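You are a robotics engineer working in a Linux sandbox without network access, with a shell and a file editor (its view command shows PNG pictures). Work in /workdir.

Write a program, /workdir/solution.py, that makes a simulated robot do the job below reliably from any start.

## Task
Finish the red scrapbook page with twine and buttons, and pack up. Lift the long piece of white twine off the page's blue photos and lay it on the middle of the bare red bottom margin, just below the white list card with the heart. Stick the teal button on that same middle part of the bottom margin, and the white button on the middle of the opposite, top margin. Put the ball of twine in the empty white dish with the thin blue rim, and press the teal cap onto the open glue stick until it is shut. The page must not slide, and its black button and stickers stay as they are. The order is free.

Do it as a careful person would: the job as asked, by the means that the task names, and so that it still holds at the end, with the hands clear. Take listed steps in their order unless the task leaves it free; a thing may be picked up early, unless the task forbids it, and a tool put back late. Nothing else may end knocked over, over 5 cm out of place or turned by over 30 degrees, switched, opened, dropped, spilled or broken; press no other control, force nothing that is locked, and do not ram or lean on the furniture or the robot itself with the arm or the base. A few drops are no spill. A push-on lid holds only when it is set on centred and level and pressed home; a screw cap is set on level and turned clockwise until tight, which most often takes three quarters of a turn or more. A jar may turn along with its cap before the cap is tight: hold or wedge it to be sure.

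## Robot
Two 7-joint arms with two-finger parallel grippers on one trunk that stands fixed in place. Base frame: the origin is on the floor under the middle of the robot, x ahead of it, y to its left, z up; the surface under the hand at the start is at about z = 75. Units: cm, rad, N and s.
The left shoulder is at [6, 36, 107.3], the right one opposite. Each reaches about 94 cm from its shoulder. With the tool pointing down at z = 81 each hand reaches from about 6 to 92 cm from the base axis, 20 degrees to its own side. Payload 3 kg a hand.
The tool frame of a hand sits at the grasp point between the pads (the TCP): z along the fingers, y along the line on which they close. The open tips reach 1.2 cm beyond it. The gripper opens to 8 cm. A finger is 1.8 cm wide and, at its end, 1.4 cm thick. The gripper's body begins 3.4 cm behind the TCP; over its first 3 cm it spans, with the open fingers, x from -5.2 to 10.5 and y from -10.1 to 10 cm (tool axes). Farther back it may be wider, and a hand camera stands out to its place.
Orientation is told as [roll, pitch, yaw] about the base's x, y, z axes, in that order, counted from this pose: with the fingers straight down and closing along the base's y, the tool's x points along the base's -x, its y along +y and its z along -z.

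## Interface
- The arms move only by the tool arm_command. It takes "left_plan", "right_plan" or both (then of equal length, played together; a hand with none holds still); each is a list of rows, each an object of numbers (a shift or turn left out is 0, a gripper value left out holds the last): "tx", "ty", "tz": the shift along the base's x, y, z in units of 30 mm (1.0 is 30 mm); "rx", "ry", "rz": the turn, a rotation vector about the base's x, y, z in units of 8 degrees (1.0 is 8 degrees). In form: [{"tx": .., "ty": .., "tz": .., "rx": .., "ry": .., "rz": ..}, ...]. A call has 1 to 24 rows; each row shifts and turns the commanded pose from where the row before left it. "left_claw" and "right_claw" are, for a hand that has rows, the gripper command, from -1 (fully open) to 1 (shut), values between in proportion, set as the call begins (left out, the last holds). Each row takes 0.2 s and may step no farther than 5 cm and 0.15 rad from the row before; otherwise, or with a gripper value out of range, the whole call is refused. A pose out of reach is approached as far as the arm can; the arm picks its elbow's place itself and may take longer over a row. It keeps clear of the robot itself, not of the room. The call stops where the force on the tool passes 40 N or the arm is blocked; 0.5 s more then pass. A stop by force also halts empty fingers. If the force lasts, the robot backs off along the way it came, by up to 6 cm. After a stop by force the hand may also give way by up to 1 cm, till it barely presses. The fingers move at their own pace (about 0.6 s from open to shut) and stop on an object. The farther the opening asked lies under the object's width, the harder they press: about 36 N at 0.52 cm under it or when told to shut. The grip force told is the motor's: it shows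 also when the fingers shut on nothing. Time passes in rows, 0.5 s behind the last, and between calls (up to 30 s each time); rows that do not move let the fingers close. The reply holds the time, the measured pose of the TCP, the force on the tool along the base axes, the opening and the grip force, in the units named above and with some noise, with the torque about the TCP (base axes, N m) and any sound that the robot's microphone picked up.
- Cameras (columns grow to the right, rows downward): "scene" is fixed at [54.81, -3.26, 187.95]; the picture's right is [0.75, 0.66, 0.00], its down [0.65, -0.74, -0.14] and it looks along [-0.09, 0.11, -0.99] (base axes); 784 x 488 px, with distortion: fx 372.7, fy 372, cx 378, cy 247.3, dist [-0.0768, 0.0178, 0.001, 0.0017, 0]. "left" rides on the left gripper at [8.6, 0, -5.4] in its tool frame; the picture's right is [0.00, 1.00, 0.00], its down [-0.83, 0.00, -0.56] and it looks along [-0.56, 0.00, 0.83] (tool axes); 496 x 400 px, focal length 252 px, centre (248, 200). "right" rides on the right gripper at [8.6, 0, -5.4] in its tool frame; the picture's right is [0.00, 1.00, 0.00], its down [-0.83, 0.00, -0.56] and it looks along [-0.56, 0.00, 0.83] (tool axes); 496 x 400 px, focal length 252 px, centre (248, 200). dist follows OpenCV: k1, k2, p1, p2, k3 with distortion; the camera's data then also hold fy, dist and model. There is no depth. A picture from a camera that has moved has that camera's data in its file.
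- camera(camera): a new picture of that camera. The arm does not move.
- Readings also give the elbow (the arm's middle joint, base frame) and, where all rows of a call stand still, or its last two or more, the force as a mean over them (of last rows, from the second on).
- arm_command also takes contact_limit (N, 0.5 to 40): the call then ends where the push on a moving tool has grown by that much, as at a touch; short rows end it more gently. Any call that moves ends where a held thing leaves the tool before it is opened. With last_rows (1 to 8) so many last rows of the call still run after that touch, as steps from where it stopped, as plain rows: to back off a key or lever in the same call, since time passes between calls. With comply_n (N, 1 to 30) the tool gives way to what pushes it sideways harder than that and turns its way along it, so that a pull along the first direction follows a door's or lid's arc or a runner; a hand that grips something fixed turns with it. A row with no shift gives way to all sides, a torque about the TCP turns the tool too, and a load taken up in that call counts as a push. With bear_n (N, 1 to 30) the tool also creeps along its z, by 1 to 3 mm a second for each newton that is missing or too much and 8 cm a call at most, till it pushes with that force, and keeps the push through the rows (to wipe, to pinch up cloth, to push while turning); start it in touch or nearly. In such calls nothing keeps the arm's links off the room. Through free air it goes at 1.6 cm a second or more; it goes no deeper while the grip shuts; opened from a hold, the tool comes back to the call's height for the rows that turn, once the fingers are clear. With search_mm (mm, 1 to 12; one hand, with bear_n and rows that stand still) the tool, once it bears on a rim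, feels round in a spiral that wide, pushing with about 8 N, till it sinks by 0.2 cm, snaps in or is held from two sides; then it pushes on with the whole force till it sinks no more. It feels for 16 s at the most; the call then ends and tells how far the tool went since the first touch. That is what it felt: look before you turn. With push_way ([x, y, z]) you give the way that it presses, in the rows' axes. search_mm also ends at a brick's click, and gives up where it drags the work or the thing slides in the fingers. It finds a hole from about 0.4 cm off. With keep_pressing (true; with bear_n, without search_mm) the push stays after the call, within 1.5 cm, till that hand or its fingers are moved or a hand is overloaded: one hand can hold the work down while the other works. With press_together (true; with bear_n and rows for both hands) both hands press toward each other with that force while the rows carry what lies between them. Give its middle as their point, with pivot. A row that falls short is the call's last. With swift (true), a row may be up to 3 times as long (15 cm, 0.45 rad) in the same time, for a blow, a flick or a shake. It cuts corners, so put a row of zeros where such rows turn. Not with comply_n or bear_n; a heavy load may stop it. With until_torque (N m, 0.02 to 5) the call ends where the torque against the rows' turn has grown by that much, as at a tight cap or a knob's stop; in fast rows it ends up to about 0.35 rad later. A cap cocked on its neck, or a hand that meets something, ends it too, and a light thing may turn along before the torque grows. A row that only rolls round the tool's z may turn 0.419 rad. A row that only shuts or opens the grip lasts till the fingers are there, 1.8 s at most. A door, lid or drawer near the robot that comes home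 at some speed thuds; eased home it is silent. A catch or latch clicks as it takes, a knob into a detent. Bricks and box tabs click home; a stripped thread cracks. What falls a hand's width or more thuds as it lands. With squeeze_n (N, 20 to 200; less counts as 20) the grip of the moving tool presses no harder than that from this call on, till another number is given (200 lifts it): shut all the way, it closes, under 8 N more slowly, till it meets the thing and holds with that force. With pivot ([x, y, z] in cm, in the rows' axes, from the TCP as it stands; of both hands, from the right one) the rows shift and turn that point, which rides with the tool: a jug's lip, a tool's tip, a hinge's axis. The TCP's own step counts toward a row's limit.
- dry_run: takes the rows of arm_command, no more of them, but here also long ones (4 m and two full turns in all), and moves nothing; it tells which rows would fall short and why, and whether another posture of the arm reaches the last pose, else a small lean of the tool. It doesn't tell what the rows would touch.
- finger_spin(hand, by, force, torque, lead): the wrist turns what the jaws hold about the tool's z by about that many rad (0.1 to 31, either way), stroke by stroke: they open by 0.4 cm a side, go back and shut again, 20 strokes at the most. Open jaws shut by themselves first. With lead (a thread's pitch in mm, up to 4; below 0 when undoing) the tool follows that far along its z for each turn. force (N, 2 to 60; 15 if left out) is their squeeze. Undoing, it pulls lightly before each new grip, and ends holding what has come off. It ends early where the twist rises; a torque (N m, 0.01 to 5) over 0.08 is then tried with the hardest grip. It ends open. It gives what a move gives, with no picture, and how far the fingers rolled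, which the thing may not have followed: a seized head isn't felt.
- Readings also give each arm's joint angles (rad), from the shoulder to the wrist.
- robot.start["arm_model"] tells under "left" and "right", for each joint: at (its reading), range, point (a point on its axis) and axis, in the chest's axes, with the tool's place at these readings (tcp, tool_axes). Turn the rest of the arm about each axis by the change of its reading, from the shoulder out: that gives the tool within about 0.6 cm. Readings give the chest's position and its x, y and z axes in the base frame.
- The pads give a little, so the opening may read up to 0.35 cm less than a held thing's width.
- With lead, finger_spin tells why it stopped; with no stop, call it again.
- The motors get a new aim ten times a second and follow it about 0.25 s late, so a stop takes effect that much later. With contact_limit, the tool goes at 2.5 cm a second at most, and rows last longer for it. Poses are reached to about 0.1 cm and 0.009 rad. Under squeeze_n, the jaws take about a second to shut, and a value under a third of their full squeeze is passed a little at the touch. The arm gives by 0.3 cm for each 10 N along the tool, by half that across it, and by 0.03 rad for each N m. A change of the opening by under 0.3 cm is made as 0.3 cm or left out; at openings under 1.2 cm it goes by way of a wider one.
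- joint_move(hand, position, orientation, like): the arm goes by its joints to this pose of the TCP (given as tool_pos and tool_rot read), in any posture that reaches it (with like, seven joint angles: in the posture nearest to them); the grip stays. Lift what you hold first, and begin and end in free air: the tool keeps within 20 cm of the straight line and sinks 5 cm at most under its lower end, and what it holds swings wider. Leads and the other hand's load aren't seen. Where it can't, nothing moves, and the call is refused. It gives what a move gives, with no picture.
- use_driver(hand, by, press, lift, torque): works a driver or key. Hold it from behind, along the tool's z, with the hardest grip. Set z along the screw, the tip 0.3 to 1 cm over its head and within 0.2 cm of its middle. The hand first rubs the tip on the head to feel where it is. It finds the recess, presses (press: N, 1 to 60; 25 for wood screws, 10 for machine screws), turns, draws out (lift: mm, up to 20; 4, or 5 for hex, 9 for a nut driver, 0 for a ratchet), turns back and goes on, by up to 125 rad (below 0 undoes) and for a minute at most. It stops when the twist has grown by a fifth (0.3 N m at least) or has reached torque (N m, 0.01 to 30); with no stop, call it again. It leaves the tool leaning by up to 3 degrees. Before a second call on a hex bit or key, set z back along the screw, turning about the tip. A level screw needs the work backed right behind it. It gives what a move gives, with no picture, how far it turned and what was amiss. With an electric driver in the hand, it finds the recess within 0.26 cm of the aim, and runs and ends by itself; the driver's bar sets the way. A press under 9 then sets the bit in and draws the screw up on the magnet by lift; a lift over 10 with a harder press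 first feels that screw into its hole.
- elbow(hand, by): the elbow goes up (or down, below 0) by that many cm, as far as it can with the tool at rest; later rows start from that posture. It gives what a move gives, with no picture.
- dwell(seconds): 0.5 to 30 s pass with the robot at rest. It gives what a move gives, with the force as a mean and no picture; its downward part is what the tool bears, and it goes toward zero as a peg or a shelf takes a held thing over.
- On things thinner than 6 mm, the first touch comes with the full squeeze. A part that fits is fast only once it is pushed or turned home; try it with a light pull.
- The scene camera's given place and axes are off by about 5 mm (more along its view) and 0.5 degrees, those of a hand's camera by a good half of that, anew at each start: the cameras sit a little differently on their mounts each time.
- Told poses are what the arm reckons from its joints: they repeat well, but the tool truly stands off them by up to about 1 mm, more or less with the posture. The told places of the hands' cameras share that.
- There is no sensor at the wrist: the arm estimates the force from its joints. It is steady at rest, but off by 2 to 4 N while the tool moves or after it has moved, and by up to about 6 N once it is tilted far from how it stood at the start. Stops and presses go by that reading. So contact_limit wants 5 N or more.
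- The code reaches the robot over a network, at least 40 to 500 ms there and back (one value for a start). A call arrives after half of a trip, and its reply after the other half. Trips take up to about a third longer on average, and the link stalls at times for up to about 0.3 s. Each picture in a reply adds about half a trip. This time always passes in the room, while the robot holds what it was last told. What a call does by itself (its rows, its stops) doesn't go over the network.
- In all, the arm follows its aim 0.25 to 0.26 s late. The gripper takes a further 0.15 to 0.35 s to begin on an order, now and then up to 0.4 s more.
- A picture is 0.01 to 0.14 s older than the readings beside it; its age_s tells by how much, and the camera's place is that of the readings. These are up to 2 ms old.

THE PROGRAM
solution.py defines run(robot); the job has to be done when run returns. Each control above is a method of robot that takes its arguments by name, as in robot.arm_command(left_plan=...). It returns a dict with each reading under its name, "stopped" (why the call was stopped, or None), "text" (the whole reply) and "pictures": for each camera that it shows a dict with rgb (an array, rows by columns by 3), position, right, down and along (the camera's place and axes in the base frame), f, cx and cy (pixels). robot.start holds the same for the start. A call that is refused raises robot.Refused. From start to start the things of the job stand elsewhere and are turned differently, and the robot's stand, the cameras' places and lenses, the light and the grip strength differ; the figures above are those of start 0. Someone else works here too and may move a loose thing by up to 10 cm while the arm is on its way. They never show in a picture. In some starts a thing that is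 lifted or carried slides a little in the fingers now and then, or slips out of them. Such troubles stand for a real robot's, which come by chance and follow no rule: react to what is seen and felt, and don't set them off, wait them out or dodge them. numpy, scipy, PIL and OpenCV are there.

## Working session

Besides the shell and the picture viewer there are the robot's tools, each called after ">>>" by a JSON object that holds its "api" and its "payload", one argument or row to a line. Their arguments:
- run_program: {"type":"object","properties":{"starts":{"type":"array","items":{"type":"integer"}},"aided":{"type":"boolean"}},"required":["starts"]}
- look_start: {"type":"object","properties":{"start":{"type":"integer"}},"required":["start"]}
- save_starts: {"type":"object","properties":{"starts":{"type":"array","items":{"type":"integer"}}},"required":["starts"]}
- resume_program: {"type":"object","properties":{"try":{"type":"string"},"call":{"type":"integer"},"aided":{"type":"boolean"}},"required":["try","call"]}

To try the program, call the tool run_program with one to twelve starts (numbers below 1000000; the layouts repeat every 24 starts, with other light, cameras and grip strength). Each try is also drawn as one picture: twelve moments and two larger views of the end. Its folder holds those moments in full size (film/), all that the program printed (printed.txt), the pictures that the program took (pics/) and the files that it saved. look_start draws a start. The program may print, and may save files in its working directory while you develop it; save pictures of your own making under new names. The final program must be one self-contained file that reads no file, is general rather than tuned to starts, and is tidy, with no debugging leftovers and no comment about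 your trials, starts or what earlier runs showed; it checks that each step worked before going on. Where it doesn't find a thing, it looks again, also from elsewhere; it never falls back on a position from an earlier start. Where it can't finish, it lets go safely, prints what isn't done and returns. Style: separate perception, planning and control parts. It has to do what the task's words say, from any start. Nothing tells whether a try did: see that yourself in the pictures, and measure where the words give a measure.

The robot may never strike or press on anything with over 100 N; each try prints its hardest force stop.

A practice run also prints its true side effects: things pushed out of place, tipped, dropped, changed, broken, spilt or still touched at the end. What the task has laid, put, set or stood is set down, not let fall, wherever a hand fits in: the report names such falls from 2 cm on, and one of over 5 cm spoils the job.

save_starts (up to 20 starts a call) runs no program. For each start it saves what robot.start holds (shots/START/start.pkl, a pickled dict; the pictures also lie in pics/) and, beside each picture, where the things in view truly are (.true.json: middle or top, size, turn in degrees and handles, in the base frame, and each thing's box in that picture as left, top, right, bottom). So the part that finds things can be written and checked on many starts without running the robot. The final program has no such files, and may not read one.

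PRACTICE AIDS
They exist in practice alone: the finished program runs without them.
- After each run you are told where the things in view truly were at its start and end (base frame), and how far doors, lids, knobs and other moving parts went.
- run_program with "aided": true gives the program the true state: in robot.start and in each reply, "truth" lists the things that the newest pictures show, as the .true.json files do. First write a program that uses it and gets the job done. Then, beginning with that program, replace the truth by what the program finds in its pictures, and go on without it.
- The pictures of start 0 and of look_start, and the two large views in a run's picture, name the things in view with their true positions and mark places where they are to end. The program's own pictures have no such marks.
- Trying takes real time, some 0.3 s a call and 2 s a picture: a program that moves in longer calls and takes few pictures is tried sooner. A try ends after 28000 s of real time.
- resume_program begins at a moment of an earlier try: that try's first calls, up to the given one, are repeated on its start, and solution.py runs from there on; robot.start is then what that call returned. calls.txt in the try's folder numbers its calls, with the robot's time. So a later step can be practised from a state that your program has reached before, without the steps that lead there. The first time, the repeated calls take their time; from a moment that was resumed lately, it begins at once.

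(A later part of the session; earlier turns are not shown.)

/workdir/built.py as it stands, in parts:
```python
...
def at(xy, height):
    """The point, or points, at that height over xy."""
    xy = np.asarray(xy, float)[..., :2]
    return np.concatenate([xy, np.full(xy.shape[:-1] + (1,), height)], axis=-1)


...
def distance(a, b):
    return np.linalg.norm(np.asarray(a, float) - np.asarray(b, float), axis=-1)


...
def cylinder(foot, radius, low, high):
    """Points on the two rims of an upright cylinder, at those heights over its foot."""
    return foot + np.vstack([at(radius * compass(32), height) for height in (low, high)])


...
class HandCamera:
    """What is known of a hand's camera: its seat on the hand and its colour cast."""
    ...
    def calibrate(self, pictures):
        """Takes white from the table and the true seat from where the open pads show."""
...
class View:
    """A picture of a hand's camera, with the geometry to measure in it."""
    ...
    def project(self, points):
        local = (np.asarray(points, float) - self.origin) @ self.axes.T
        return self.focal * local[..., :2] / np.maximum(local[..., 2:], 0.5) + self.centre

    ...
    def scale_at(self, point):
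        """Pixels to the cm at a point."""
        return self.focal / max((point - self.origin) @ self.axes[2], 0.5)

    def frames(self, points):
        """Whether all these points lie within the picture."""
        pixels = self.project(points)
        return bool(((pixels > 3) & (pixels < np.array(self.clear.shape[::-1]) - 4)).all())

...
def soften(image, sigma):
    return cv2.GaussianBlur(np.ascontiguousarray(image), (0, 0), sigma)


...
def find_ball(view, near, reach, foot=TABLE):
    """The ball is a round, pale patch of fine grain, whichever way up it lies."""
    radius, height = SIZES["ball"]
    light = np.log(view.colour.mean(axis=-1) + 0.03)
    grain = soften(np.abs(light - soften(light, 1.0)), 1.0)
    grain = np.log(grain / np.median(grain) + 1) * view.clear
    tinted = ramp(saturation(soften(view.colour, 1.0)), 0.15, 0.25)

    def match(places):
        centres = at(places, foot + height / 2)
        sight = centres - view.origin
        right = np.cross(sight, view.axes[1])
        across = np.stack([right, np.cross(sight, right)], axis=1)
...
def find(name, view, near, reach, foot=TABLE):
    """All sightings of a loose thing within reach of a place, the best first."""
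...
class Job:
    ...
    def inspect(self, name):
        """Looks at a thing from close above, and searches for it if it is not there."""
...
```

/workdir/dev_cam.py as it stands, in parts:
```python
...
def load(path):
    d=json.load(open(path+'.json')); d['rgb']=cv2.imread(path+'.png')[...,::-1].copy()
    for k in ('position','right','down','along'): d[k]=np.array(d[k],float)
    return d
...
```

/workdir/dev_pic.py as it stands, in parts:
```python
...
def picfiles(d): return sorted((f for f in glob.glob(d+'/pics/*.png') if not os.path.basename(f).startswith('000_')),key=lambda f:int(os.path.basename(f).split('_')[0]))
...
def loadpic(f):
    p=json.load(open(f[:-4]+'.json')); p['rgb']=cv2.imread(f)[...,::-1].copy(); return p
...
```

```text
truly, at the start (base frame, cm): long piece of twine middle [67.8, -13.0, 75.5]; page bottom margin top [56.8, -4.5, 75.0], turned -95.0 degrees; self-adhesive button middle [38.7, -18.2, 75.3], turned 179.0 degrees; page top margin top [82.5, -10.4, 75.0], turned -95.0 degrees; self-adhesive button middle [33.8, 1.2, 75.3], turned 126.0 degrees; ball of twine middle [42.6, 6.4, 78.3], turned 63.0 degrees; bead dish middle [32.6, 34.8, 76.2], turned -15.0 degrees; glue stick middle [34.4, -28.7, 79.1], turned -63.0 degrees; glue stick cap middle [42.0, -34.0, 76.7], turned -90.0 degrees; film strip paper middle [59.3, 24.0, 75.0], its own corners [[56.6, 24.8, 75.0], [57.7, 21.6, 75.0], [62.0, 23.1, 75.0], [61.0, 26.4, 75.0]], 100% lying open; brown tape roll middle [68.7, 18.6, 75.3], turned -90.0 degrees; paper camera middle [59.3, 26.2, 75.2], its own corners [[57.5, 28.4, 75.2], [56.4, 25.8, 75.2], [61.1, 24.0, 75.2], [62.2, 26.5, 75.3]], 100% lying open; paper film frame middle [63.2, 25.6, 75.3], its own corners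 [[61.7, 26.2, 75.2], [62.1, 24.4, 75.2], [64.6, 25.1, 75.3], [64.2, 26.9, 75.3]], 100% lying open; self-adhesive button middle [67.0, -38.5, 75.3], turned -90.0 degrees; paper pennant middle [59.6, 26.7, 75.2], its own corners [[58.3, 26.7, 75.2], [58.3, 26.5, 75.2], [61.3, 25.5, 75.3], [60.4, 28.1, 75.2]], 100% lying open; paper clock face middle [59.5, 26.6, 75.1], its own corners [[58.1, 28.0, 75.1], [58.1, 25.1, 75.1], [61.0, 25.2, 75.2], [61.0, 28.1, 75.2]], 100% lying open
truly, at the end (base frame, cm): long piece of twine middle [56.3, -2.9, 75.1]; page bottom margin top [56.8, -4.2, 75.0], turned -96.0 degrees; self-adhesive button middle [82.4, -10.4, 75.3], turned -2.0 degrees; page top margin top [82.4, -10.3, 75.0], turned -96.0 degrees; self-adhesive button middle [57.0, -5.2, 75.3], turned 72.0 degrees; ball of twine middle [32.6, 34.9, 79.1], turned 99.0 degrees; bead dish middle [32.6, 34.8, 76.2], turned -15.0 degrees; glue stick middle [34.3, -28.7, 79.1], turned -63.0 degrees; glue stick cap middle [34.3, -28.7, 83.0], turned -79.0 degrees; blank photo paper middle [58.0, 61.5, 75.0], turned -84.0 degrees; card strip middle [58.0, -66.5, 75.0], turned -93.0 degrees; paper label middle [56.9, 30.8, 75.2], its own corners [[56.9, 32.2, 75.2], [56.4, 29.5, 75.2], [56.9, 29.3, 75.2], [57.4, 32.1, 75.2]], 100% lying open; starry paper card middle [58.8, 32.6, 75.1], its own corners [[56.7, 36.1, 75.1], [56.2, 28.6, 75.1], [61.0, 29.1, 75.2], [61.2, 36.6, 75.2]], 100% lying open; white tape roll middle [59.4, 31.8, 75.7], turned -90.0 degrees; paper ticket middle [59.5, 31.9, 75.2], its own corners [[57.6, 32.7, 75.2], [59.5, 29.7, 75.2], [61.4, 31.0, 75.3], [59.4, 34.0, 75.2]], 100% lying open; seat ticket middle [59.2, 31.1, 75.2], its own corners [[58.0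, 33.3, 75.2], [58.5, 28.6, 75.2], [60.2, 28.9, 75.2], [60.1, 33.6, 75.2]], 100% lying open
All done.

start 132: the program ran to its end; ended at 501 s after 211 calls; force stops 0; side effects: none; picture: runs/026_start132/film.png
truly, at the start (base frame, cm): long piece of twine middle [67.8, 1.9, 75.5]; page bottom margin top [56.8, 10.4, 75.0], turned -95.0 degrees; self-adhesive button middle [45.9, 8.5, 75.3], turned -11.0 degrees; page top margin top [82.5, 4.6, 75.0], turned -95.0 degrees; self-adhesive button middle [28.4, 13.2, 75.3], turned -144.0 degrees; ball of twine middle [36.6, 11.9, 78.3], turned -156.0 degrees; bead dish middle [37.6, 47.1, 76.2], turned -10.0 degrees; glue stick middle [35.7, -14.9, 79.1], turned -102.0 degrees; self-adhesive button middle [67.0, -23.5, 75.3], turned -90.0 degrees; glue stick cap middle [42.0, -19.0, 76.7], turned -90.0 degrees; ticket booth sticker middle [68.3, -3.1, 75.6], turned -90.0 degrees; self-adhesive button middle [67.5, -28.5, 75.3], turned -65.0 degrees; self-adhesive button middle [62.1, 12.5, 75.4], turned -70.0 degrees; scrapbook page middle [69.6, 8.0, 75.2], turned -95.0 degrees; short piece of twine middle [64.1, 13.7, 75.3]; film strip paper middle [59.3, 38.9, 75.0], its own corners [[56.6, 39.8, 75.0], [57.7, 36.6, 75.0], [62.0, 38.1, 75.0], [61.0, 41.3, 75.0]], 100% lying open
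truly, at the end (base frame, cm): long piece of twine middle [56.3, 11.5, 75.1]; page bottom margin top [56.9, 10.5, 75.0], turned -95.0 degrees; self-adhesive button middle [82.6, 4.5, 75.3], turned 150.0 degrees; page top margin top [82.6, 4.7, 75.0], turned -95.0 degrees; self-adhesive button middle [57.1, 9.5, 75.3], turned 94.0 degrees; ball of twine middle [37.7, 47.1, 79.1], turned -98.0 degrees; bead dish middle [37.6, 47.1, 76.2], turned -10.0 degrees; glue stick middle [35.8, -14.8, 79.1], turned -102.0 degrees; paper word strip middle [56.0, 46.4, 75.1], its own corners [[55.8, 47.8, 75.1], [55.7, 45.0, 75.1], [56.2, 44.9, 75.1], [56.3, 47.8, 75.1]], 100% lying open; paper label middle [56.9, 45.8, 75.2], its own corners [[56.9, 47.2, 75.2], [56.4, 44.5, 75.2], [56.9, 44.3, 75.2], [57.4, 47.1, 75.2]], 100% lying open; black paper offcut middle [56.6, 43.6, 75.0], its own corners [[52.5, 44.2, 75.0], [55.8, 40.1, 75.0], [60.4, 42.5, 75.0], [57.6, 47.7, 75.0]], 100% lying open; card strip middle [58.0, -51.5, 75.0], turned -93.0 degrees; small paper flag middle [57.4, 44.3, 75.2], its own corners [[57.0, 44.0, 75.2], [57.0, 43.9, 75.2], [57.8, 43.6, 75.2], [57.7, 45.7, 75.2]], 100% lying open; white tape roll middle [59.5, 46.8, 75.7], turned -90.0 degrees; starry paper card middle [58.8, 47.6, 75.1], its own corners [[56.7, 51.1, 75.1], [56.3, 43.6, 75.1], [61.0, 44.1, 75.2], [61.2, 51.6, 75.2]], 100% lying open; seat ticket middle [59.2, 46.1, 75.2], its own corners [[58.0, 48.3, 75.2], [58.6, 43.6, 75.2], [60.2, 43.9, 75.2], [60.1, 48.6, 75.2]], 100% lying open
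truly, parts that move: press crank turns from 0 (shut) to 360 (open) degrees: 0 at the start, 0 to 0 on the way, 0 at the end
To stick on the teal button: the right hand was stopped in row 12 (right hand): the held thing left the tool; the commanded pose is now the measured one.
All done.

start 133: the program ran to its end; ended at 433 s after 225 calls; force stops 0; side effects: none; picture: runs/026_start133/film.png
truly, at the start (base frame, cm): long piece of twine middle [72.8, -8.1, 75.5]; page bottom margin top [61.8, 0.4, 75.0], turned -95.0 degrees; self-adhesive button middle [46.4, -18.7, 75.3], turned 102.0 degrees; page top margin top [87.5, -5.4, 75.0], turned -95.0 degrees; self-adhesive button middle [44.5, 7.9, 75.3], turned 36.0 degrees; ball of twine middle [38.3, -5.4, 78.3], turned -149.0 degrees; bead dish middle [39.6, 41.3, 76.2], turned 151.0 degrees; glue stick middle [35.5, -24.1, 79.1], turned -147.0 degrees; glue stick cap middle [47.0, -29.0, 76.7], turned -90.0 degrees; brown tape roll middle [73.7, 23.6, 75.3], turned -90.0 degrees; film strip paper middle [64.3, 28.9, 75.0], its own corners [[61.6, 29.8, 75.0], [62.7, 26.6, 75.0], [67.0, 28.1, 75.0], [66.0, 31.3, 75.0]], 100% lying open; paper film frame middle [68.2, 30.6, 75.3], its own corners [[66.7, 31.1, 75.2], [67.1, 29.4, 75.2], [69.6, 30.1, 75.3], [69.2, 31.9, 75.3]], 100% lying open; paper camera middle [64.3, 31.2, 75.2], its own corners [[62.5, 33.4, 75.2], [61.4, 30.8, 75.2], [66.1, 28.9, 75.2], [67.2, 31.5, 75.3]], 100% lying open; paper pennant middle [64.6, 31.7, 75.2], its own corners [[63.3, 31.7, 75.2], [63.3, 31.5, 75.2], [66.4, 30.5, 75.3], [65.4, 33.1, 75.2]], 100% lying open; paper clock face middle [64.5, 31.6, 75.1], its own corners [[63.1, 32.9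, 75.1], [63.1, 30.1, 75.1], [66.0, 30.2, 75.2], [66.0, 33.1, 75.2]], 100% lying open; round paper tag middle [67.7, 32.9, 75.3], its own corners [[65.8, 34.8, 75.2], [65.7, 30.8, 75.3], [69.7, 31.0, 75.4], [69.7, 35.1, 75.3]], 100% lying open
truly, at the end (base frame, cm): long piece of twine middle [60.8, 1.3, 75.1]; page bottom margin top [61.9, 0.5, 75.0], turned -95.0 degrees; self-adhesive button middle [87.5, -5.6, 75.3], turned -80.0 degrees; page top margin top [87.6, -5.3, 75.0], turned -95.0 degrees; self-adhesive button middle [62.2, -0.3, 75.3], turned -10.0 degrees; ball of twine middle [39.8, 41.4, 79.1], turned -89.0 degrees; bead dish middle [39.6, 41.3, 76.2], turned 151.0 degrees; glue stick middle [35.5, -24.0, 79.1], turned -147.0 degrees; glue stick cap middle [35.5, -24.0, 83.0], turned -78.0 degrees; card strip middle [63.0, -61.5, 75.0], turned -93.0 degrees; paper label middle [61.9, 35.8, 75.2], its own corners [[61.9, 37.2, 75.2], [61.4, 34.5, 75.2], [61.9, 34.3, 75.2], [62.4, 37.1, 75.2]], 100% lying open; starry paper card middle [63.8, 37.6, 75.1], its own corners [[61.7, 41.1, 75.1], [61.3, 33.6, 75.1], [66.0, 34.1, 75.2], [66.2, 41.6, 75.2]], 100% lying open; black paper offcut middle [61.6, 33.6, 75.0], its own corners [[57.5, 34.2, 75.0], [60.8, 30.1, 75.0], [65.4, 32.5, 75.0], [62.6, 37.7, 75.0]], 100% lying open; white tape roll middle [64.5, 36.8, 75.7], turned -90.0 degrees; paper ticket middle [64.5, 36.9, 75.2], its own corners [[62.6, 37.7, 75.2], [64.5, 34.7, 75.2], [66.4, 36.0, 75.3], [64.4, 39.0, 75.2]], 100% lying open; seat ticket middle [64.2, 36.1, 75.2], its own corners [[63.0, 38.3, 75.2], [63.6, 33.6, 75.2], [65.2, 33.9, 75.2], [65.1, 38.6, 75.2]], 100% lying open
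truly, parts that move: press crank turns from 0 (shut) to 360 (open) degrees: 0 at the start, 0 to 0 on the way, 0 at the end
To put the ball in the dish: the ball is not to be seen.
All done.

start 134: the program ran to its end; ended at 804 s after 449 calls; force stops 0; side effects: none; picture: runs/026_start134/film.png
truly, at the start (base frame, cm): long piece of twine middle [67.8, -3.1, 75.5]; page bottom margin top [56.8, 5.4, 75.0], turned -95.0 degrees; self-adhesive button middle [26.9, -17.4, 75.3], turned -139.0 degrees; page top margin top [82.5, -0.4, 75.0], turned -95.0 degrees; self-adhesive button middle [25.2, 2.6, 75.3], turned -3.0 degrees; ball of twine middle [37.3, 19.1, 78.3], turned -10.0 degrees; bead dish middle [43.9, 51.7, 76.2], turned 127.0 degrees; glue stick middle [38.3, -18.4, 79.1], turned 92.0 degrees; self-adhesive button middle [67.0, -28.5, 75.3], turned -90.0 degrees; self-adhesive button middle [67.5, -33.5, 75.3], turned -65.0 degrees; glue stick cap middle [42.0, -24.0, 76.7], turned -90.0 degrees; ticket booth sticker middle [68.3, -8.1, 75.6], turned -90.0 degrees; card middle [76.0, -33.0, 75.0], turned -86.0 degrees; scrapbook page middle [69.6, 3.0, 75.2], turned -95.0 degrees; film strip paper middle [59.3, 33.9, 75.0], its own corners [[56.6, 34.8, 75.0], [57.7, 31.6, 75.0], [62.0, 33.1, 75.0], [61.0, 36.3, 75.0]], 100% lying open; self-adhesive button middle [62.1, 7.5, 75.4], turned -70.0 degrees
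truly, at the end (base frame, cm): long piece of twine middle [56.2, 7.0, 75.2]; page bottom margin top [56.8, 5.5, 75.0], turned -95.0 degrees; self-adhesive button middle [82.5, -0.4, 75.3], turned -69.0 degrees; page top margin top [82.5, -0.4, 75.0], turned -95.0 degrees; self-adhesive button middle [57.4, 5.0, 75.3], turned -84.0 degrees; ball of twine middle [44.3, 51.5, 79.1], turned 37.0 degrees; bead dish middle [43.9, 51.7, 76.2], turned 127.0 degrees; glue stick middle [38.3, -18.4, 79.1], turned 92.0 degrees; card strip middle [58.0, -56.5, 75.0], turned -93.0 degrees; black paper offcut middle [56.6, 38.6, 75.0], its own corners [[52.5, 39.2, 75.0], [55.8, 35.1, 75.0], [60.4, 37.5, 75.0], [57.6, 42.7, 75.0]], 100% lying open; starry paper card middle [58.8, 42.6, 75.1], its own corners [[56.7, 46.1, 75.1], [56.3, 38.6, 75.1], [61.0, 39.1, 75.2], [61.2, 46.6, 75.2]], 100% lying open; white tape roll middle [59.5, 41.8, 75.7], turned -90.0 degrees; glue stick cap middle [38.3, -18.4, 83.0], turned -49.0 degrees; paper ticket middle [59.5, 41.9, 75.2], its own corners [[57.6, 42.7, 75.2], [59.6, 39.7, 75.2], [61.4, 41.0, 75.3], [59.4, 44.0, 75.2]], 100% lying open; seat ticket middle [59.2, 41.1, 75.2], its own corners [[58.0, 43.3, 75.2], [58.6, 38.6, 75.2], [60.2, 38.9, 75.2], [60.1, 43.6, 75.2]], 100% lying open; paper camera middle [59.3, 36.2, 75.2], its own corners [[57.5, 38.4, 75.2], [56.4, 35.8, 75.2], [61.1, 33.9, 75.2], [62.2, 36.5, 75.3]], 100% lying open
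truly, parts that move: press crank turns from 0 (shut) to 360 (open) degrees: 0 at the start, 0 to 0 on the way, 0 at the end; punch ram slides from -1 (shut) to 14 (open) mm: 12.2 at the start, 12.2 to 12.2 on the way, 12.2 at the end
To put the ball in the dish: the ball is not to be seen.
To put the ball in the dish: the dish is not to be seen.
To put the ball in the dish: the dish is not to be seen.
To stick on the teal button: the right hand was stopped in row 7 (right hand): the held thing left the tool; the commanded pose is now the measured one.
To put the ball in the dish: the dish is not to be seen.
To put the ball in the dish: the dish is not to be seen.
To put the ball in the dish: the dish is not to be seen.
To put the ball in the dish: the dish is not to be seen.
Not done: put the ball in the dish.

start 135: the program ran to its end; ended at 395 s after 171 calls; force stops 0; side effects: none; picture: runs/026_start135/film.png
truly, at the start (base frame, cm): long piece of twine middle [67.8, -3.0, 75.5]; page bottom margin top [56.8, 5.5, 75.0], turned -95.0 degrees; self-adhesive button middle [43.5, -2.6, 75.3], turned 71.0 degrees; page top margin top [82.5, -0.4, 75.0], turned -95.0 degrees; self-adhesive button middle [37.4, 10.0, 75.3], turned -67.0 degrees; ball of twine middle [28.4, 7.0, 78.3], turned 124.0 degrees; bead dish middle [38.3, 43.9, 76.2], turned 21.0 degrees; glue stick middle [34.3, -16.7, 79.1], turned 174.0 degrees; self-adhesive button middle [62.1, 7.5, 75.4], turned -70.0 degrees; short piece of twine middle [64.1, 8.7, 75.3]; brown tape roll middle [68.7, 28.6, 75.3], turned -90.0 degrees; film strip paper middle [59.3, 34.0, 75.0], its own corners [[56.6, 34.8, 75.0], [57.7, 31.6, 75.0], [62.0, 33.1, 75.0],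 [61.0, 36.4, 75.0]], 100% lying open; paper camera middle [59.3, 36.2, 75.2], its own corners [[57.5, 38.4, 75.2], [56.4, 35.8, 75.2], [61.1, 34.0, 75.2], [62.2, 36.5, 75.3]], 100% lying open; paper film frame middle [63.2, 35.6, 75.3], its own corners [[61.7, 36.2, 75.2], [62.1, 34.4, 75.2], [64.6, 35.1, 75.3], [64.2, 36.9, 75.3]], 100% lying open; paper pennant middle [59.6, 36.7, 75.2], its own corners [[58.3, 36.7, 75.2], [58.3, 36.5, 75.2], [61.3, 35.5, 75.3], [60.4, 38.1, 75.2]], 100% lying open; heart sticker middle [65.3, 5.0, 75.2], turned -90.0 degrees
truly, at the end (base frame, cm): long piece of twine middle [56.9, 6.8, 75.2]; page bottom margin top [56.9, 5.5, 75.0], turned -95.0 degrees; self-adhesive button middle [82.8, -0.4, 75.3], turned -126.0 degrees; page top margin top [82.6, -0.3, 75.0], turned -95.0 degrees; self-adhesive button middle [55.8, 4.3, 75.3], turned -129.0 degrees; ball of twine middle [38.6, 44.0, 79.1], turned -174.0 degrees; bead dish middle [38.3, 43.9, 76.2], turned 21.0 degrees; glue stick middle [34.4, -16.7, 79.1], turned 174.0 degrees; paper word strip middle [56.0, 41.4, 75.1], its own corners [[55.8, 42.8, 75.1], [55.7, 40.0, 75.1], [56.2, 39.9, 75.1], [56.3, 42.8, 75.1]], 100% lying open; paper label middle [56.9, 40.8, 75.2], its own corners [[56.9, 42.2, 75.2], [56.4, 39.5, 75.2], [56.9, 39.3, 75.2], [57.4, 42.1, 75.2]], 100% lying open; card strip middle [58.0, -56.5, 75.0], turned -93.0 degrees; black paper offcut middle [56.6, 38.6, 75.0], its own corners [[52.5, 39.3, 75.0], [55.8, 35.1, 75.0], [60.4, 37.5, 75.0], [57.6, 42.7, 75.0]], 100% lying open; small paper flag middle [57.4, 39.3, 75.2], its own corners [[57.0, 39.1, 75.2], [57.0, 38.9, 75.2], [57.8, 38.6, 75.2], [57.7, 40.7, 75.2]], 100% lying open; starry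 paper card middle [58.8, 42.6, 75.1], its own corners [[56.7, 46.1, 75.1], [56.2, 38.6, 75.1], [61.0, 39.1, 75.2], [61.2, 46.6, 75.2]], 100% lying open; white tape roll middle [59.4, 41.8, 75.7], turned -90.0 degrees; paper ticket middle [59.5, 41.9, 75.2], its own corners [[57.6, 42.7, 75.2], [59.5, 39.7, 75.2], [61.4, 41.0, 75.3], [59.4, 44.0, 75.2]], 100% lying open
truly, parts that move: press crank turns from 0 (shut) to 360 (open) degrees: 0 at the start, 0 to 0 on the way, 0 at the end
All done.

start 136: the program ran to its end; ended at 405 s after 182 calls; force stops 0; side effects: none; picture: runs/026_start136/film.png
truly, at the start (base frame, cm): long piece of twine middle [67.8, 1.9, 75.5]; page bottom margin top [56.8, 10.4, 75.0], turned -95.0 degrees; self-adhesive button middle [44.8, 1.4, 75.3], turned -49.0 degrees; page top margin top [82.5, 4.6, 75.0], turned -95.0 degrees; ball of twine middle [38.1, 31.6, 78.3], turned 63.0 degrees; bead dish middle [29.5, 48.0, 76.2], turned 144.0 degrees; glue stick middle [32.7, -18.3, 79.1], turned 30.0 degrees; glue stick cap middle [42.0, -19.0, 76.7], turned -90.0 degrees; film strip paper middle [59.3, 38.9, 75.0], its own corners [[56.6, 39.8, 75.0], [57.7, 36.6, 75.0], [62.0, 38.1, 75.0], [61.0, 41.3, 75.0]], 100% lying open; paper camera middle [59.3, 41.2, 75.2], its own corners [[57.5, 43.4, 75.2], [56.4, 40.8, 75.2], [61.1, 38.9, 75.2], [62.2, 41.5, 75.3]], 100% lying open; self-adhesive button middle [62.1, 12.5, 75.4], turned -70.0 degrees; self-adhesive button middle [67.0, -23.5, 75.3], turned -90.0 degrees; paper clock face middle [59.5, 41.6, 75.1], its own corners [[58.1, 42.9, 75.1], [58.1, 40.1, 75.1], [61.0, 40.2, 75.2], [61.0, 43.1, 75.2]], 100% lying open; paper pennant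 middle [59.6, 41.7, 75.2], its own corners [[58.3, 41.7, 75.2], [58.3, 41.5, 75.2], [61.4, 40.5, 75.3], [60.4, 43.1, 75.2]], 100% lying open; short piece of twine middle [64.1, 13.7, 75.3]; brown tape roll middle [68.7, 33.6, 75.3], turned -90.0 degrees
truly, at the end (base frame, cm): long piece of twine middle [56.6, 12.0, 75.1]; page bottom margin top [56.8, 10.4, 75.0], turned -95.0 degrees; self-adhesive button middle [82.7, 4.5, 75.3], turned 120.0 degrees; page top margin top [82.5, 4.6, 75.0], turned -95.0 degrees; self-adhesive button middle [57.7, 9.3, 75.3], turned 58.0 degrees; ball of twine middle [29.5, 48.0, 79.1], turned 98.0 degrees; bead dish middle [29.5, 48.0, 76.2], turned 144.0 degrees; glue stick middle [32.8, -18.4, 79.1], turned 30.0 degrees; paper word strip middle [56.0, 46.4, 75.1], its own corners [[55.8, 47.8, 75.1], [55.7, 45.0, 75.1], [56.2, 44.9, 75.1], [56.3, 47.8, 75.1]], 100% lying open; paper label middle [56.9, 45.8, 75.2], its own corners [[56.9, 47.2, 75.2], [56.4, 44.5, 75.2], [56.9, 44.3, 75.2], [57.4, 47.1, 75.2]], 100% lying open; black paper offcut middle [56.6, 43.6, 75.0], its own corners [[52.5, 44.2, 75.0], [55.8, 40.1, 75.0], [60.4, 42.5, 75.0], [57.6, 47.7, 75.0]], 100% lying open; card strip middle [58.0, -51.5, 75.0], turned -93.0 degrees; white tape roll middle [59.5, 46.8, 75.7], turned -90.0 degrees; starry paper card middle [58.8, 47.6, 75.1], its own corners [[56.7, 51.1, 75.1], [56.3, 43.6, 75.1], [61.0, 44.1, 75.2], [61.2, 51.6, 75.2]], 100% lying open; seat ticket middle [59.2, 46.1, 75.2], its own corners [[58.0, 48.3, 75.2], [58.6, 43.6, 75.2], [60.2, 43.9, 75.2], [60.1, 48.6, 75.2]], 100% lying open; paper ticket middle [59.5, 46.9, 75.2], its own corners [[57.6, 47.7, 75.2], [59.6, 44.7, 75.2], [61.4, 46.0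, 75.3], [59.4, 49.0, 75.2]], 100% lying open
truly, parts that move: press crank turns from 0 (shut) to 360 (open) degrees: 0 at the start, 0 to 0 on the way, 0 at the end; punch lever turns from -14 (shut) to 0 (open) degrees: -14 at the start, -14 to -14 on the way, -14 at the end; punch ram slides from -1 (shut) to 14 (open) mm: 12.2 at the start, 12.2 to 12.2 on the way, 12.2 at the end
All done.

start 137: the program ran to its end; ended at 477 s after 185 calls; force stops 0; side effects: none; picture: runs/026_start137/film.png
truly, at the start (base frame, cm): long piece of twine middle [67.8, 2.0, 75.5]; page bottom margin top [56.8, 10.5, 75.0], turned -95.0 degrees; self-adhesive button middle [43.8, -8.4, 75.3], turned 58.0 degrees; page top margin top [82.5, 4.6, 75.0], turned -95.0 degrees; self-adhesive button middle [33.0, 11.7, 75.3], turned -47.0 degrees; ball of twine middle [40.7, 16.1, 78.3], turned -116.0 degrees; bead dish middle [34.6, 57.1, 76.2], turned 115.0 degrees; glue stick middle [35.1, -17.1, 79.1], turned 58.0 degrees; brown tape roll middle [68.7, 33.6, 75.3], turned -90.0 degrees; film strip paper middle [59.3, 39.0, 75.0], its own corners [[56.6, 39.8, 75.0], [57.7, 36.6, 75.0], [62.0, 38.1, 75.0], [61.0, 41.4, 75.0]], 100% lying open; paper film frame middle [63.2, 40.6, 75.3], its own corners [[61.7, 41.2, 75.2], [62.1, 39.4, 75.2], [64.6, 40.1, 75.3], [64.2, 41.9, 75.3]], 100% lying open; paper camera middle [59.3, 41.2, 75.2], its own corners [[57.5, 43.4, 75.2], [56.4, 40.8, 75.2], [61.1, 39.0, 75.2], [62.2, 41.5, 75.3]], 100% lying open; paper pennant middle [59.6, 41.7, 75.2], its own corners [[58.3, 41.7, 75.2], [58.3, 41.5, 75.2], [61.3, 40.5, 75.3], [60.4, 43.1, 75.2]], 100% lying open; paper clock face middle [59.5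, 41.6, 75.1], its own corners [[58.1, 43.0, 75.1], [58.1, 40.1, 75.1], [61.0, 40.2, 75.2], [61.0, 43.1, 75.2]], 100% lying open; round paper tag middle [62.7, 42.9, 75.3], its own corners [[60.7, 44.8, 75.2], [60.7, 40.8, 75.3], [64.7, 41.0, 75.4], [64.7, 45.1, 75.3]], 100% lying open; black paper offcut middle [56.6, 43.6, 75.0], its own corners [[52.5, 44.3, 75.0], [55.8, 40.1, 75.0], [60.4, 42.5, 75.0], [57.6, 47.7, 75.0]], 100% lying open
truly, at the end (base frame, cm): long piece of twine middle [56.6, 11.8, 75.1]; page bottom margin top [57.0, 10.7, 75.0], turned -96.0 degrees; self-adhesive button middle [82.5, 4.7, 75.3], turned -166.0 degrees; page top margin top [82.6, 4.7, 75.0], turned -96.0 degrees; self-adhesive button middle [57.1, 8.9, 75.3], turned -111.0 degrees; ball of twine middle [34.5, 57.0, 79.1], turned -50.0 degrees; bead dish middle [34.6, 57.1, 76.2], turned 115.0 degrees; glue stick middle [35.1, -17.1, 79.1], turned 57.0 degrees; paper label middle [56.9, 45.8, 75.2], its own corners [[56.9, 47.2, 75.2], [56.4, 44.5, 75.2], [56.9, 44.3, 75.2], [57.4, 47.1, 75.2]], 100% lying open; black paper offcut middle [56.6, 43.6, 75.0], its own corners [[52.5, 44.3, 75.0], [55.8, 40.1, 75.0], [60.4, 42.5, 75.0], [57.6, 47.7, 75.0]], 100% lying open; card strip middle [58.0, -51.5, 75.0], turned -93.0 degrees; small paper flag middle [57.4, 44.3, 75.2], its own corners [[57.0, 44.1, 75.2], [57.0, 43.9, 75.2], [57.8, 43.6, 75.2], [57.7, 45.7, 75.2]], 100% lying open; white tape roll middle [59.4, 46.8, 75.7], turned -90.0 degrees; starry paper card middle [58.8, 47.6, 75.1], its own corners [[56.7, 51.1, 75.1], [56.2, 43.6, 75.1], [61.0, 44.1, 75.2], [61.2, 51.6, 75.2]], 100% lying open; seat ticket middle [59.2, 46.1, 75.2], its own corners [[58.0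, 48.3, 75.2], [58.5, 43.6, 75.2], [60.2, 43.9, 75.2], [60.1, 48.6, 75.2]], 100% lying open; paper ticket middle [59.5, 46.9, 75.2], its own corners [[57.6, 47.7, 75.2], [59.5, 44.7, 75.2], [61.4, 46.0, 75.3], [59.4, 49.0, 75.2]], 100% lying open
truly, parts that move: press crank turns from 0 (shut) to 360 (open) degrees: 0 at the start, 0 to 0 on the way, 0 at the end
All done.

start 138: the program ran to its end; ended at 382 s after 182 calls; force stops 0; side effects: none; picture: runs/026_start138/film.png
truly, at the start (base frame, cm): long piece of twine middle [67.8, -3.1, 75.5]; page bottom margin top [56.8, 5.4, 75.0], turned -95.0 degrees; self-adhesive button middle [47.4, -0.6, 75.3], turned -63.0 degrees; page top margin top [82.5, -0.4, 75.0], turned -95.0 degrees; self-adhesive button middle [45.0, 12.4, 75.3], turned -132.0 degrees; ball of twine middle [27.8, 4.4, 78.3], turned -73.0 degrees; bead dish middle [42.7, 49.3, 76.2], turned -97.0 degrees; glue stick middle [25.9, -19.6, 79.1], turned 60.0 degrees; glue stick cap middle [42.0, -24.0, 76.7], turned -90.0 degrees; self-adhesive button middle [67.0, -28.5, 75.3], turned -90.0 degrees; ticket booth sticker middle [68.3, -8.1, 75.6], turned -90.0 degrees; self-adhesive button middle [62.1, 7.5, 75.4], turned -70.0 degrees; film strip paper middle [59.3, 33.9, 75.0], its own corners [[56.6, 34.8, 75.0], [57.7, 31.6, 75.0], [62.0, 33.1, 75.0], [61.0, 36.3, 75.0]], 100% lying open; short piece of twine middle [64.1, 8.7, 75.3]; paper camera middle [59.3, 36.2, 75.2], its own corners [[57.5, 38.4, 75.2], [56.4, 35.8, 75.2], [61.1, 33.9, 75.2], [62.2, 36.5, 75.3]], 100% lying open; self-adhesive button middle [67.5, -33.5, 75.3], turned -65.0 degrees
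truly, at the end (base frame, cm): long piece of twine middle [56.5, 6.6, 75.1]; page bottom margin top [56.9, 5.5, 75.0], turned -95.0 degrees; self-adhesive button middle [82.2, -0.7, 75.3], turned 97.0 degrees; page top margin top [82.6, -0.4, 75.0], turned -95.0 degrees; self-adhesive button middle [57.4, 4.1, 75.3], turned 170.0 degrees; ball of twine middle [42.5, 49.3, 79.1], turned 3.0 degrees; bead dish middle [42.7, 49.3, 76.2], turned -97.0 degrees; glue stick middle [25.9, -19.6, 79.1], turned 60.0 degrees; card strip middle [58.0, -56.5, 75.0], turned -93.0 degrees; black paper offcut middle [56.6, 38.6, 75.0], its own corners [[52.5, 39.2, 75.0], [55.8, 35.1, 75.0], [60.4, 37.5, 75.0], [57.6, 42.7, 75.0]], 100% lying open; starry paper card middle [58.8, 42.6, 75.1], its own corners [[56.7, 46.1, 75.1], [56.3, 38.6, 75.1], [61.0, 39.1, 75.2], [61.2, 46.6, 75.2]], 100% lying open; white tape roll middle [59.5, 41.8, 75.7], turned -90.0 degrees; paper ticket middle [59.5, 41.9, 75.2], its own corners [[57.6, 42.7, 75.2], [59.6, 39.7, 75.2], [61.4, 41.0, 75.3], [59.4, 44.0, 75.2]], 100% lying open; seat ticket middle [59.2, 41.1, 75.2], its own corners [[58.0, 43.3, 75.2], [58.6, 38.6, 75.2], [60.2, 38.9, 75.2], [60.1, 43.6, 75.2]], 100% lying open; glue stick cap middle [25.9, -19.6, 83.0], turned -64.0 degrees; paper camera middle [59.3, 36.2, 75.2], its own corners [[57.5, 38.4, 75.2], [56.4, 35.8, 75.2], [61.1, 33.9, 75.2], [62.2, 36.5, 75.3]], 100% lying open
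truly, parts that move: punch lever turns from -14 (shut) to 0 (open) degrees: -14 at the start, -14 to -14 on the way, -14 at the end; punch ram slides from -1 (shut) to 14 (open) mm: 12.2 at the start, 12.2 to 12.2 on the way, 12.2 at the end; press crank turns from 0 (shut) to 360 (open) degrees: 0 at the start, 0 to 0 on the way, 0 at the end
All done.

start 139: the program ran to its end; ended at 429 s after 182 calls; force stops 0; side effects: none; picture: runs/026_start139/film.png
truly, at the start (base frame, cm): long piece of twine middle [67.8, 1.9, 75.5]; page bottom margin top [56.8, 10.4, 75.0], turned -95.0 degrees; self-adhesive button middle [47.2, -12.0, 75.3], turned -96.0 degrees; page top margin top [82.5, 4.6, 75.0], turned -95.0 degrees; self-adhesive button middle [25.1, 2.0, 75.3], turned 104.0 degrees; ball of twine middle [40.1, 20.6, 78.3], turned 162.0 degrees; bead dish middle [35.0, 57.7, 76.2], turned -43.0 degrees; glue stick middle [33.1, -12.7, 79.1], turned 38.0 degrees; glue stick cap middle [42.0, -19.0, 76.7], turned -90.0 degrees; film strip paper middle [59.3, 38.9, 75.0], its own corners [[56.6, 39.8, 75.0], [57.7, 36.6, 75.0], [62.0, 38.1, 75.0], [61.0, 41.3, 75.0]], 100% lying open; paper camera middle [59.3, 41.2, 75.2], its own corners [[57.5, 43.4, 75.2], [56.4, 40.8, 75.2], [61.1, 38.9, 75.2], [62.2, 41.5, 75.3]], 100% lying open; paper pennant middle [59.6, 41.7, 75.2], its own corners [[58.3, 41.7, 75.2], [58.3, 41.5, 75.2], [61.4, 40.5, 75.3], [60.4, 43.1, 75.2]], 100% lying open; paper clock face middle [59.5, 41.6, 75.1], its own corners [[58.1, 42.9, 75.1], [58.1, 40.1, 75.1], [61.0, 40.2, 75.2], [61.0, 43.1, 75.2]], 100% lying open; paper film frame middle [63.2, 40.6, 75.3], its own corners [[61.7, 41.1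, 75.2], [62.1, 39.4, 75.2], [64.6, 40.1, 75.3], [64.2, 41.9, 75.3]], 100% lying open; black paper offcut middle [56.6, 43.6, 75.0], its own corners [[52.5, 44.2, 75.0], [55.8, 40.1, 75.0], [60.4, 42.5, 75.0], [57.6, 47.7, 75.0]], 100% lying open; self-adhesive button middle [67.0, -23.5, 75.3], turned -90.0 degrees
truly, at the end (base frame, cm): long piece of twine middle [56.8, 11.6, 75.1]; page bottom margin top [56.8, 10.5, 75.0], turned -95.0 degrees; self-adhesive button middle [82.5, 4.7, 75.3], turned 52.0 degrees; page top margin top [82.5, 4.7, 75.0], turned -95.0 degrees; self-adhesive button middle [57.0, 9.7, 75.3], turned 153.0 degrees; ball of twine middle [35.1, 57.7, 79.1], turned -137.0 degrees; bead dish middle [35.0, 57.7, 76.2], turned -43.0 degrees; glue stick middle [33.1, -12.7, 79.1], turned 37.0 degrees; paper label middle [56.9, 45.8, 75.2], its own corners [[56.9, 47.2, 75.2], [56.4, 44.5, 75.2], [56.9, 44.3, 75.2], [57.4, 47.1, 75.2]], 100% lying open; black paper offcut middle [56.6, 43.6, 75.0], its own corners [[52.5, 44.2, 75.0], [55.8, 40.1, 75.0], [60.4, 42.5, 75.0], [57.6, 47.7, 75.0]], 100% lying open; card strip middle [58.0, -51.5, 75.0], turned -93.0 degrees; small paper flag middle [57.4, 44.3, 75.2], its own corners [[57.0, 44.0, 75.2], [57.0, 43.9, 75.2], [57.8, 43.6, 75.2], [57.7, 45.7, 75.2]], 100% lying open; white tape roll middle [59.5, 46.8, 75.7], turned -90.0 degrees; starry paper card middle [58.8, 47.6, 75.1], its own corners [[56.7, 51.1, 75.1], [56.3, 43.6, 75.1], [61.0, 44.1, 75.2], [61.2, 51.6, 75.2]], 100% lying open; seat ticket middle [59.2, 46.1, 75.2], its own corners [[58.0, 48.3, 75.2], [58.6, 43.6, 75.2], [60.2, 43.9, 75.2], [60.1, 48.6, 75.2]], 100% lying open; paper ticket middle [59.5, 46.9, 75.2],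 its own corners [[57.6, 47.7, 75.2], [59.6, 44.7, 75.2], [61.4, 46.0, 75.3], [59.4, 49.0, 75.2]], 100% lying open
truly, parts that move: punch lever turns from -14 (shut) to 0 (open) degrees: -14 at the start, -14 to -14 on the way, -14 at the end; punch ram slides from -1 (shut) to 14 (open) mm: 12.2 at the start, 12.2 to 12.2 on the way, 12.2 at the end
All done.
```

```bash
cd /workdir; sed -n '1,3p;30,34p' runs/026_start134/calls.txt | cut -c1-200; ls runs/026_start134/pics | head -30 | tr '\n' ' '; cat runs/026_start134/pics/$(ls runs/026_start134/pics | grep json | sed -n 5p)
```

```text
1 3.2 s arm_command
2 6.4 s arm_command
3 7.2 s arm_command
30 68.0 s arm_command
31 68.1 s camera
32 70.3 s arm_command
33 70.3 s camera
34 73.5 s arm_command
000_left.json 000_left.png 000_right.json 000_right.png 000_scene.json 000_scene.png 006_left.json 006_left.png 009_left.json 009_left.png 011_left.json 011_left.png 014_left.json 014_left.png 016_left.json 016_left.png 021_right.json 021_right.png 024_right.json 024_right.png 026_right.json 026_right.png 029_right.json 029_right.png 031_right.json 031_right.png 035_left.json 035_left.png 039_left.json 039_left.png {"position": [56.36, 45.36, 105.01], "right": [-0.1849, 0.9828, -0.0008], "down": [0.9828, 0.1849, -0.0023], "along": [-0.0022, -0.0012, -1.0], "f": 252.4, "cx": 248.0, "cy": 200.0, "age_s": 0.092}
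```

```bash
cd /workdir && cat > dev_upic.py <<'E'
"""Views of an unaided run without log (offset taken as 0)."""
import glob,os,cv2,numpy as np,built as B
from dev_pic import picfiles,loadpic
class URun:
    def __init__(s,d):
        s.d='runs/'+d.replace('_','_start'); s.files=picfiles(s.d); s.side=[f[:-4].split('_')[-1] for f in s.files]; s.cam={}
        s.calls=[int(l.split()[0]) for l in open(s.d+'/calls.txt') if l.split()[-1]=='camera']
        for side in set(s.side):
            s.cam[side]=B.HandCamera(np.zeros(3)); s.cam[side].calibrate([loadpic(f) for f,x in zip(s.files,s.side) if x==side][:5])
    def view(s,i,w=8.0): return B.View(loadpic(s.files[i]),s.cam[s.side[i]],w)
def sheet(r,idx,n=4,z=0.8,out='view/a.png'):
    T=[]
    for i in idx:
        t=cv2.resize(cv2.imread(r.files[i]),None,fx=z,fy=z); cv2.putText(t,f'{i} c{r.calls[i]}',(3,14),0,0.5,(0,255,0),1); T.append(t)
    T+=[T[0]*0]*(-len(T)%n); cv2.imwrite(out,np.vstack([np.hstack(T[k:k+n]) for k in range(0,len(T),n)]))
if __name__=='__main__':
    import sys; sheet(URun(sys.argv[1]),[int(a) for a in sys.argv[2:]])
E
python - <<'E'
import sys; sys.path.insert(0,'/workdir')
from dev_upic import *
np.set_printoptions(precision=2,suppress=True)
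for d,b in(('026_134',[(37.3,19.1),(44.3,51.5)]),('026_133',[(38.3,-5.4)])):
    r=URun(d)
    for i in range(34):
        v=r.view(i)
        for k,xy in enumerate(b):
            if v.frames(B.cylinder(B.at(xy,75),3.6,1,6)): print(d,i,v.origin,k,[(s.xy,round(float(s.score),2)) for s in B.find('ball',v,np.array(xy),2,75+0.8*k)])
E
```

```text
026_134 0 [ 40.49  45.74 104.82] 1 []
026_134 1 [ 56.42  45.43 104.84] 1 []
026_134 3 [ 46.51  29.77 104.82] 0 []
026_134 4 [ 39.09  12.59 104.83] 0 []
026_134 10 [45.34 52.23 91.21] 1 []
026_134 11 [ 35.16  53.24 104.81] 1 []
026_134 12 [ 51.36  52.95 104.81] 1 []
026_134 13 [ 51.35  24.44 104.83] 0 []
026_134 14 [ 41.53  37.17 104.9 ] 0 []
026_134 14 [ 41.53  37.17 104.9 ] 1 []
026_134 15 [ 34.17  19.73 104.81] 0 []
026_134 21 [32.1  21.78 92.72] 0 [(array([37.25, 18.96]), 0.68)]
026_134 22 [31.76 22.01 92.57] 0 []
026_134 23 [ 35.23  17.83 100.85] 0 []
026_134 24 [ 42.42  25.55 100.86] 0 []
026_134 25 [ 41.99  10.71 100.76] 0 []
026_134 26 [ 44.53  38.21 104.77] 0 []
026_134 26 [ 44.53  38.21 104.77] 1 []
026_134 29 [ 50.43  22.31 104.81] 0 []
026_134 30 [ 42.93   5.47 104.8 ] 0 []
026_133 4 [ 38.97  12.93 104.93] 0 []
026_133 5 [ 39.55  -6.14 105.02] 0 []
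026_133 6 [ 55.85  -6.43 105.13] 0 []
026_133 8 [ 47.08 -18.73 105.13] 0 []
026_133 16 [ 34.19   1.17 104.95] 0 []
026_133 17 [ 50.66   0.75 105.06] 0 []
026_133 19 [ 41.7  -11.36 105.07] 0 []
026_133 20 [ 35.13 -23.82 105.06] 0 []
026_133 27 [ 42.81   5.82 104.94] 0 [(array([38.3 , -5.27]), 0.87)]
026_133 28 [ 43.93 -13.44 105.1 ] 0 []
026_133 33 [34.5  -0.19 92.65] 0 [(array([38.16, -5.36]), 0.88)]
```

```bash
cd /workdir && python - <<'E'
import sys; sys.path.insert(0,'/workdir')
from dev_upic import *
from built import *
T=[];G=[]
for d,xy,I in(('026_134',(37.3,19.1),(3,4,21,22)),('026_133',(38.3,-5.4),(5,8,27,33))):
    r=URun(d)
    for i in I:
        v=r.view(i); c=at(xy,78.3); n=int(13*v.scale_at(c)); px=tuple(map(float,v.project(c)))
        light=np.log(v.colour.mean(-1)+0.03); g=soften(np.abs(light-soften(light,1.0)),1.0); m=np.median(g); g=np.log(g/m+1); print(d,i,m)
        T.append(cv2.resize(cv2.getRectSubPix(cv2.imread(r.files[i]),(n,n),px),(200,200)))
        G.append(cv2.cvtColor(cv2.resize(np.uint8(np.clip(cv2.getRectSubPix(g,(n,n),px)*80,0,255)),(200,200)),cv2.COLOR_GRAY2BGR))
cv2.imwrite('view/a.png',np.vstack([np.hstack(T),np.hstack(G)]))
E
```

```text
026_134 3 0.009896154
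026_134 4 0.010914746
026_134 21 0.010354867
026_134 22 0.009955563
026_133 5 0.0067410357
026_133 8 0.0066502746
026_133 27 0.0054161064
026_133 33 0.00603519
```

View /workdir/view/a.png

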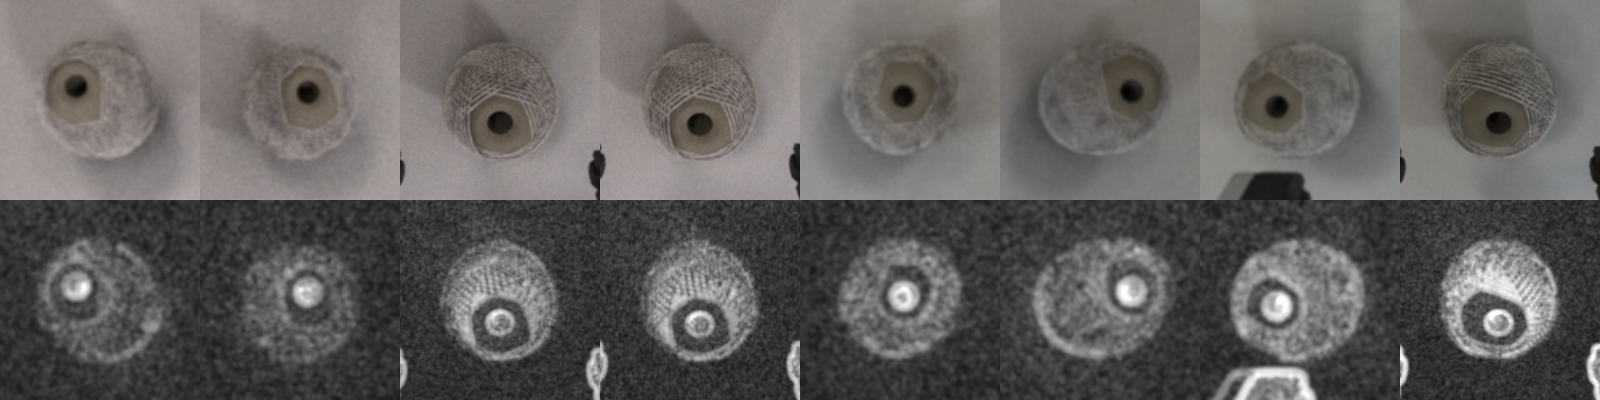

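```bash
cd /workdir && cat > /tmp/mkset2.py <<'E'
import sys,pickle; sys.path.insert(0,'/workdir')
from dev_upic import *
from built import *
S=pickle.load(open('/tmp/ballset.pkl','rb'))
rng=np.random.default_rng(0)
S=[s for s in S if not s[2].startswith('survey') or rng.random()<0.6]
for d,xy,I,J in(('026_134',(37.3,19.1,78.3),(2,3,4,13,14,15,23,24,25,29,30),(21,22)),('026_133',(38.3,-5.4,78.3),(4,5,6,8,16,17,19,20,27,28),(33,34))):
    r=URun(d)
    for i in I+J:
        v=r.view(i); v.colour=v.colour.astype(np.float16); S.append((d,i,'survey_hard' if i in I else 'hard_hover',v,np.array(xy)))
r=URun('026_134')
for i in range(36,len(r.files)):
    v=r.view(i)
    if distance(v.origin[:2],(44.3,51.5))<4 and abs(v.origin[2]-99)<1:
        v.colour=v.colour.astype(np.float16); S.append((d,i,'hard_dish',v,np.array((44.3,51.5,79.1)))); print(i)
pickle.dump(S,open('/tmp/ballset2.pkl','wb'))
E
python /tmp/mkset2.py
cat > /tmp/ball5.py <<'E'
import sys; sys.path.insert(0,'/workdir')
import built as B, pickle, numpy as np, time, inspect
np.set_printoptions(precision=2,suppress=True,linewidth=200)
S=pickle.load(open('/tmp/ballset2.pkl','rb'))
src=inspect.getsource(getattr(B,'find_ball_outline',B.find_ball)); name=src[4:src.index('(')]
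def test(label,*reps):
    s=src
    for a,b in reps: assert a in s,a; s=s.replace(a,b)
    exec(s,B.__dict__); R=[]
    for d,n,tag,v,b in S:
        v.colour=v.colour.astype(np.float32)
        framed=v.frames(B.cylinder(B.at(b,b[2]-3.3),3.6,1,6)); foot=B.DISH_FLOOR if b[2]>78.8 else 75
        sv=tag.startswith('survey')
        s=B.find('ball',v,v.origin[:2],28) if sv else B.find('ball',v,b[:2]+(0.7,-0.5),3,foot)
        R.append((d,n,tag.split('/')[0][:8],framed and (not sv or B.distance(v.origin[:2],b[:2])<28),(s[0].xy-b[:2]) if s else None,s[0].score if s else 0,b))
    print('=====',label)
    for tag in sorted({r[2] for r in R}):
        T=[r for r in R if r[2]==tag]
        ok=[r for r in T if r[4] is not None and np.linalg.norm(r[4])<1]; e=np.array([r[4] for r in ok]).reshape(-1,2)
        F=[(round(float(r[5]),2),*(r[4]+r[6][:2]).round().tolist()) for r in T if r[4] is not None and np.linalg.norm(r[4])>=1]
        print(tag,len(ok),'missed',sum(r[3] and r[4] is None for r in T),*(('bias',e.mean(0),'sd',e.std(0),'max',np.abs(e).max(0),'score',np.percentile([r[5] for r in ok],(0,5,50))) if ok else ()),'false',len(F),sorted(F)[::-1][:3])
if __name__=='__main__':
    G='np.abs(light - soften(light, 1.0)), 1.0)'
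    test('base')
    test('0.7-1.6',(G,'np.abs(soften(light,0.7) - soften(light, 1.6)), 1.0)'))
    test('1-2',(G,'np.abs(soften(light,1.0) - soften(light, 2.0)), 1.0)'))
E
python /tmp/ball5.py
```

```text
36
51
===== base
ball_is_ 65 missed 0 bias [ 0.09 -0.01] sd [0.07 0.07] max [0.25 0.24] score [0.81 0.88 0.98] false 0 []
hard_dis 0 missed 2 false 0 []
hard_hov 3 missed 1 bias [-0.11 -0.01] sd [0.04 0.1 ] max [0.15 0.15] score [0.69 0.71 0.88] false 0 []
pack_bal 96 missed 0 bias [-0.01  0.03] sd [0.09 0.06] max [0.27 0.21] score [0.79 0.88 0.99] false 0 []
survey 54 missed 2 bias [0.12 0.03] sd [0.15 0.16] max [0.48 0.49] score [0.71 0.79 0.93] false 0 []
survey_h 1 missed 19 bias [0.   0.13] sd [0. 0.] max [0.   0.13] score [0.87 0.87 0.87] false 0 []
===== 0.7-1.6
ball_is_ 65 missed 0 bias [ 0.06 -0.01] sd [0.07 0.07] max [0.21 0.3 ] score [0.81 0.93 0.98] false 0 []
hard_dis 1 missed 1 bias [0.15 0.08] sd [0. 0.] max [0.15 0.08] score [0.86 0.86 0.86] false 0 []
hard_hov 4 missed 0 bias [-0.06  0.  ] sd [0.08 0.07] max [0.14 0.09] score [0.88 0.88 0.91] false 0 []
pack_bal 96 missed 0 bias [-0.02  0.04] sd [0.1  0.06] max [0.29 0.25] score [0.85 0.93 0.98] false 0 []
survey 55 missed 2 bias [0.12 0.03] sd [0.17 0.2 ] max [0.58 0.68] score [0.69 0.77 0.93] false 1 [(0.67, 20.0, 45.0)]
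survey_h 11 missed 9 bias [ 0.06 -0.04] sd [0.14 0.13] max [0.25 0.27] score [0.67 0.71 0.82] false 0 []
===== 1-2
ball_is_ 65 missed 0 bias [ 0.06 -0.  ] sd [0.07 0.07] max [0.2  0.36] score [0.81 0.91 0.96] false 0 []
hard_dis 1 missed 1 bias [0.13 0.02] sd [0. 0.] max [0.13 0.02] score [0.88 0.88 0.88] false 0 []
hard_hov 4 missed 0 bias [-0.07  0.01] sd [0.08 0.07] max [0.16 0.1 ] score [0.91 0.91 0.93] false 0 []
pack_bal 96 missed 0 bias [-0.04  0.04] sd [0.1  0.07] max [0.28 0.28] score [0.83 0.92 0.98] false 0 []
survey 50 missed 5 bias [0.14 0.04] sd [0.2  0.24] max [0.61 0.66] score [0.72 0.79 0.9 ] false 0 []
survey_h 16 missed 4 bias [ 0.12 -0.03] sd [0.16 0.2 ] max [0.32 0.43] score [0.66 0.7  0.8 ] false 0 []
```

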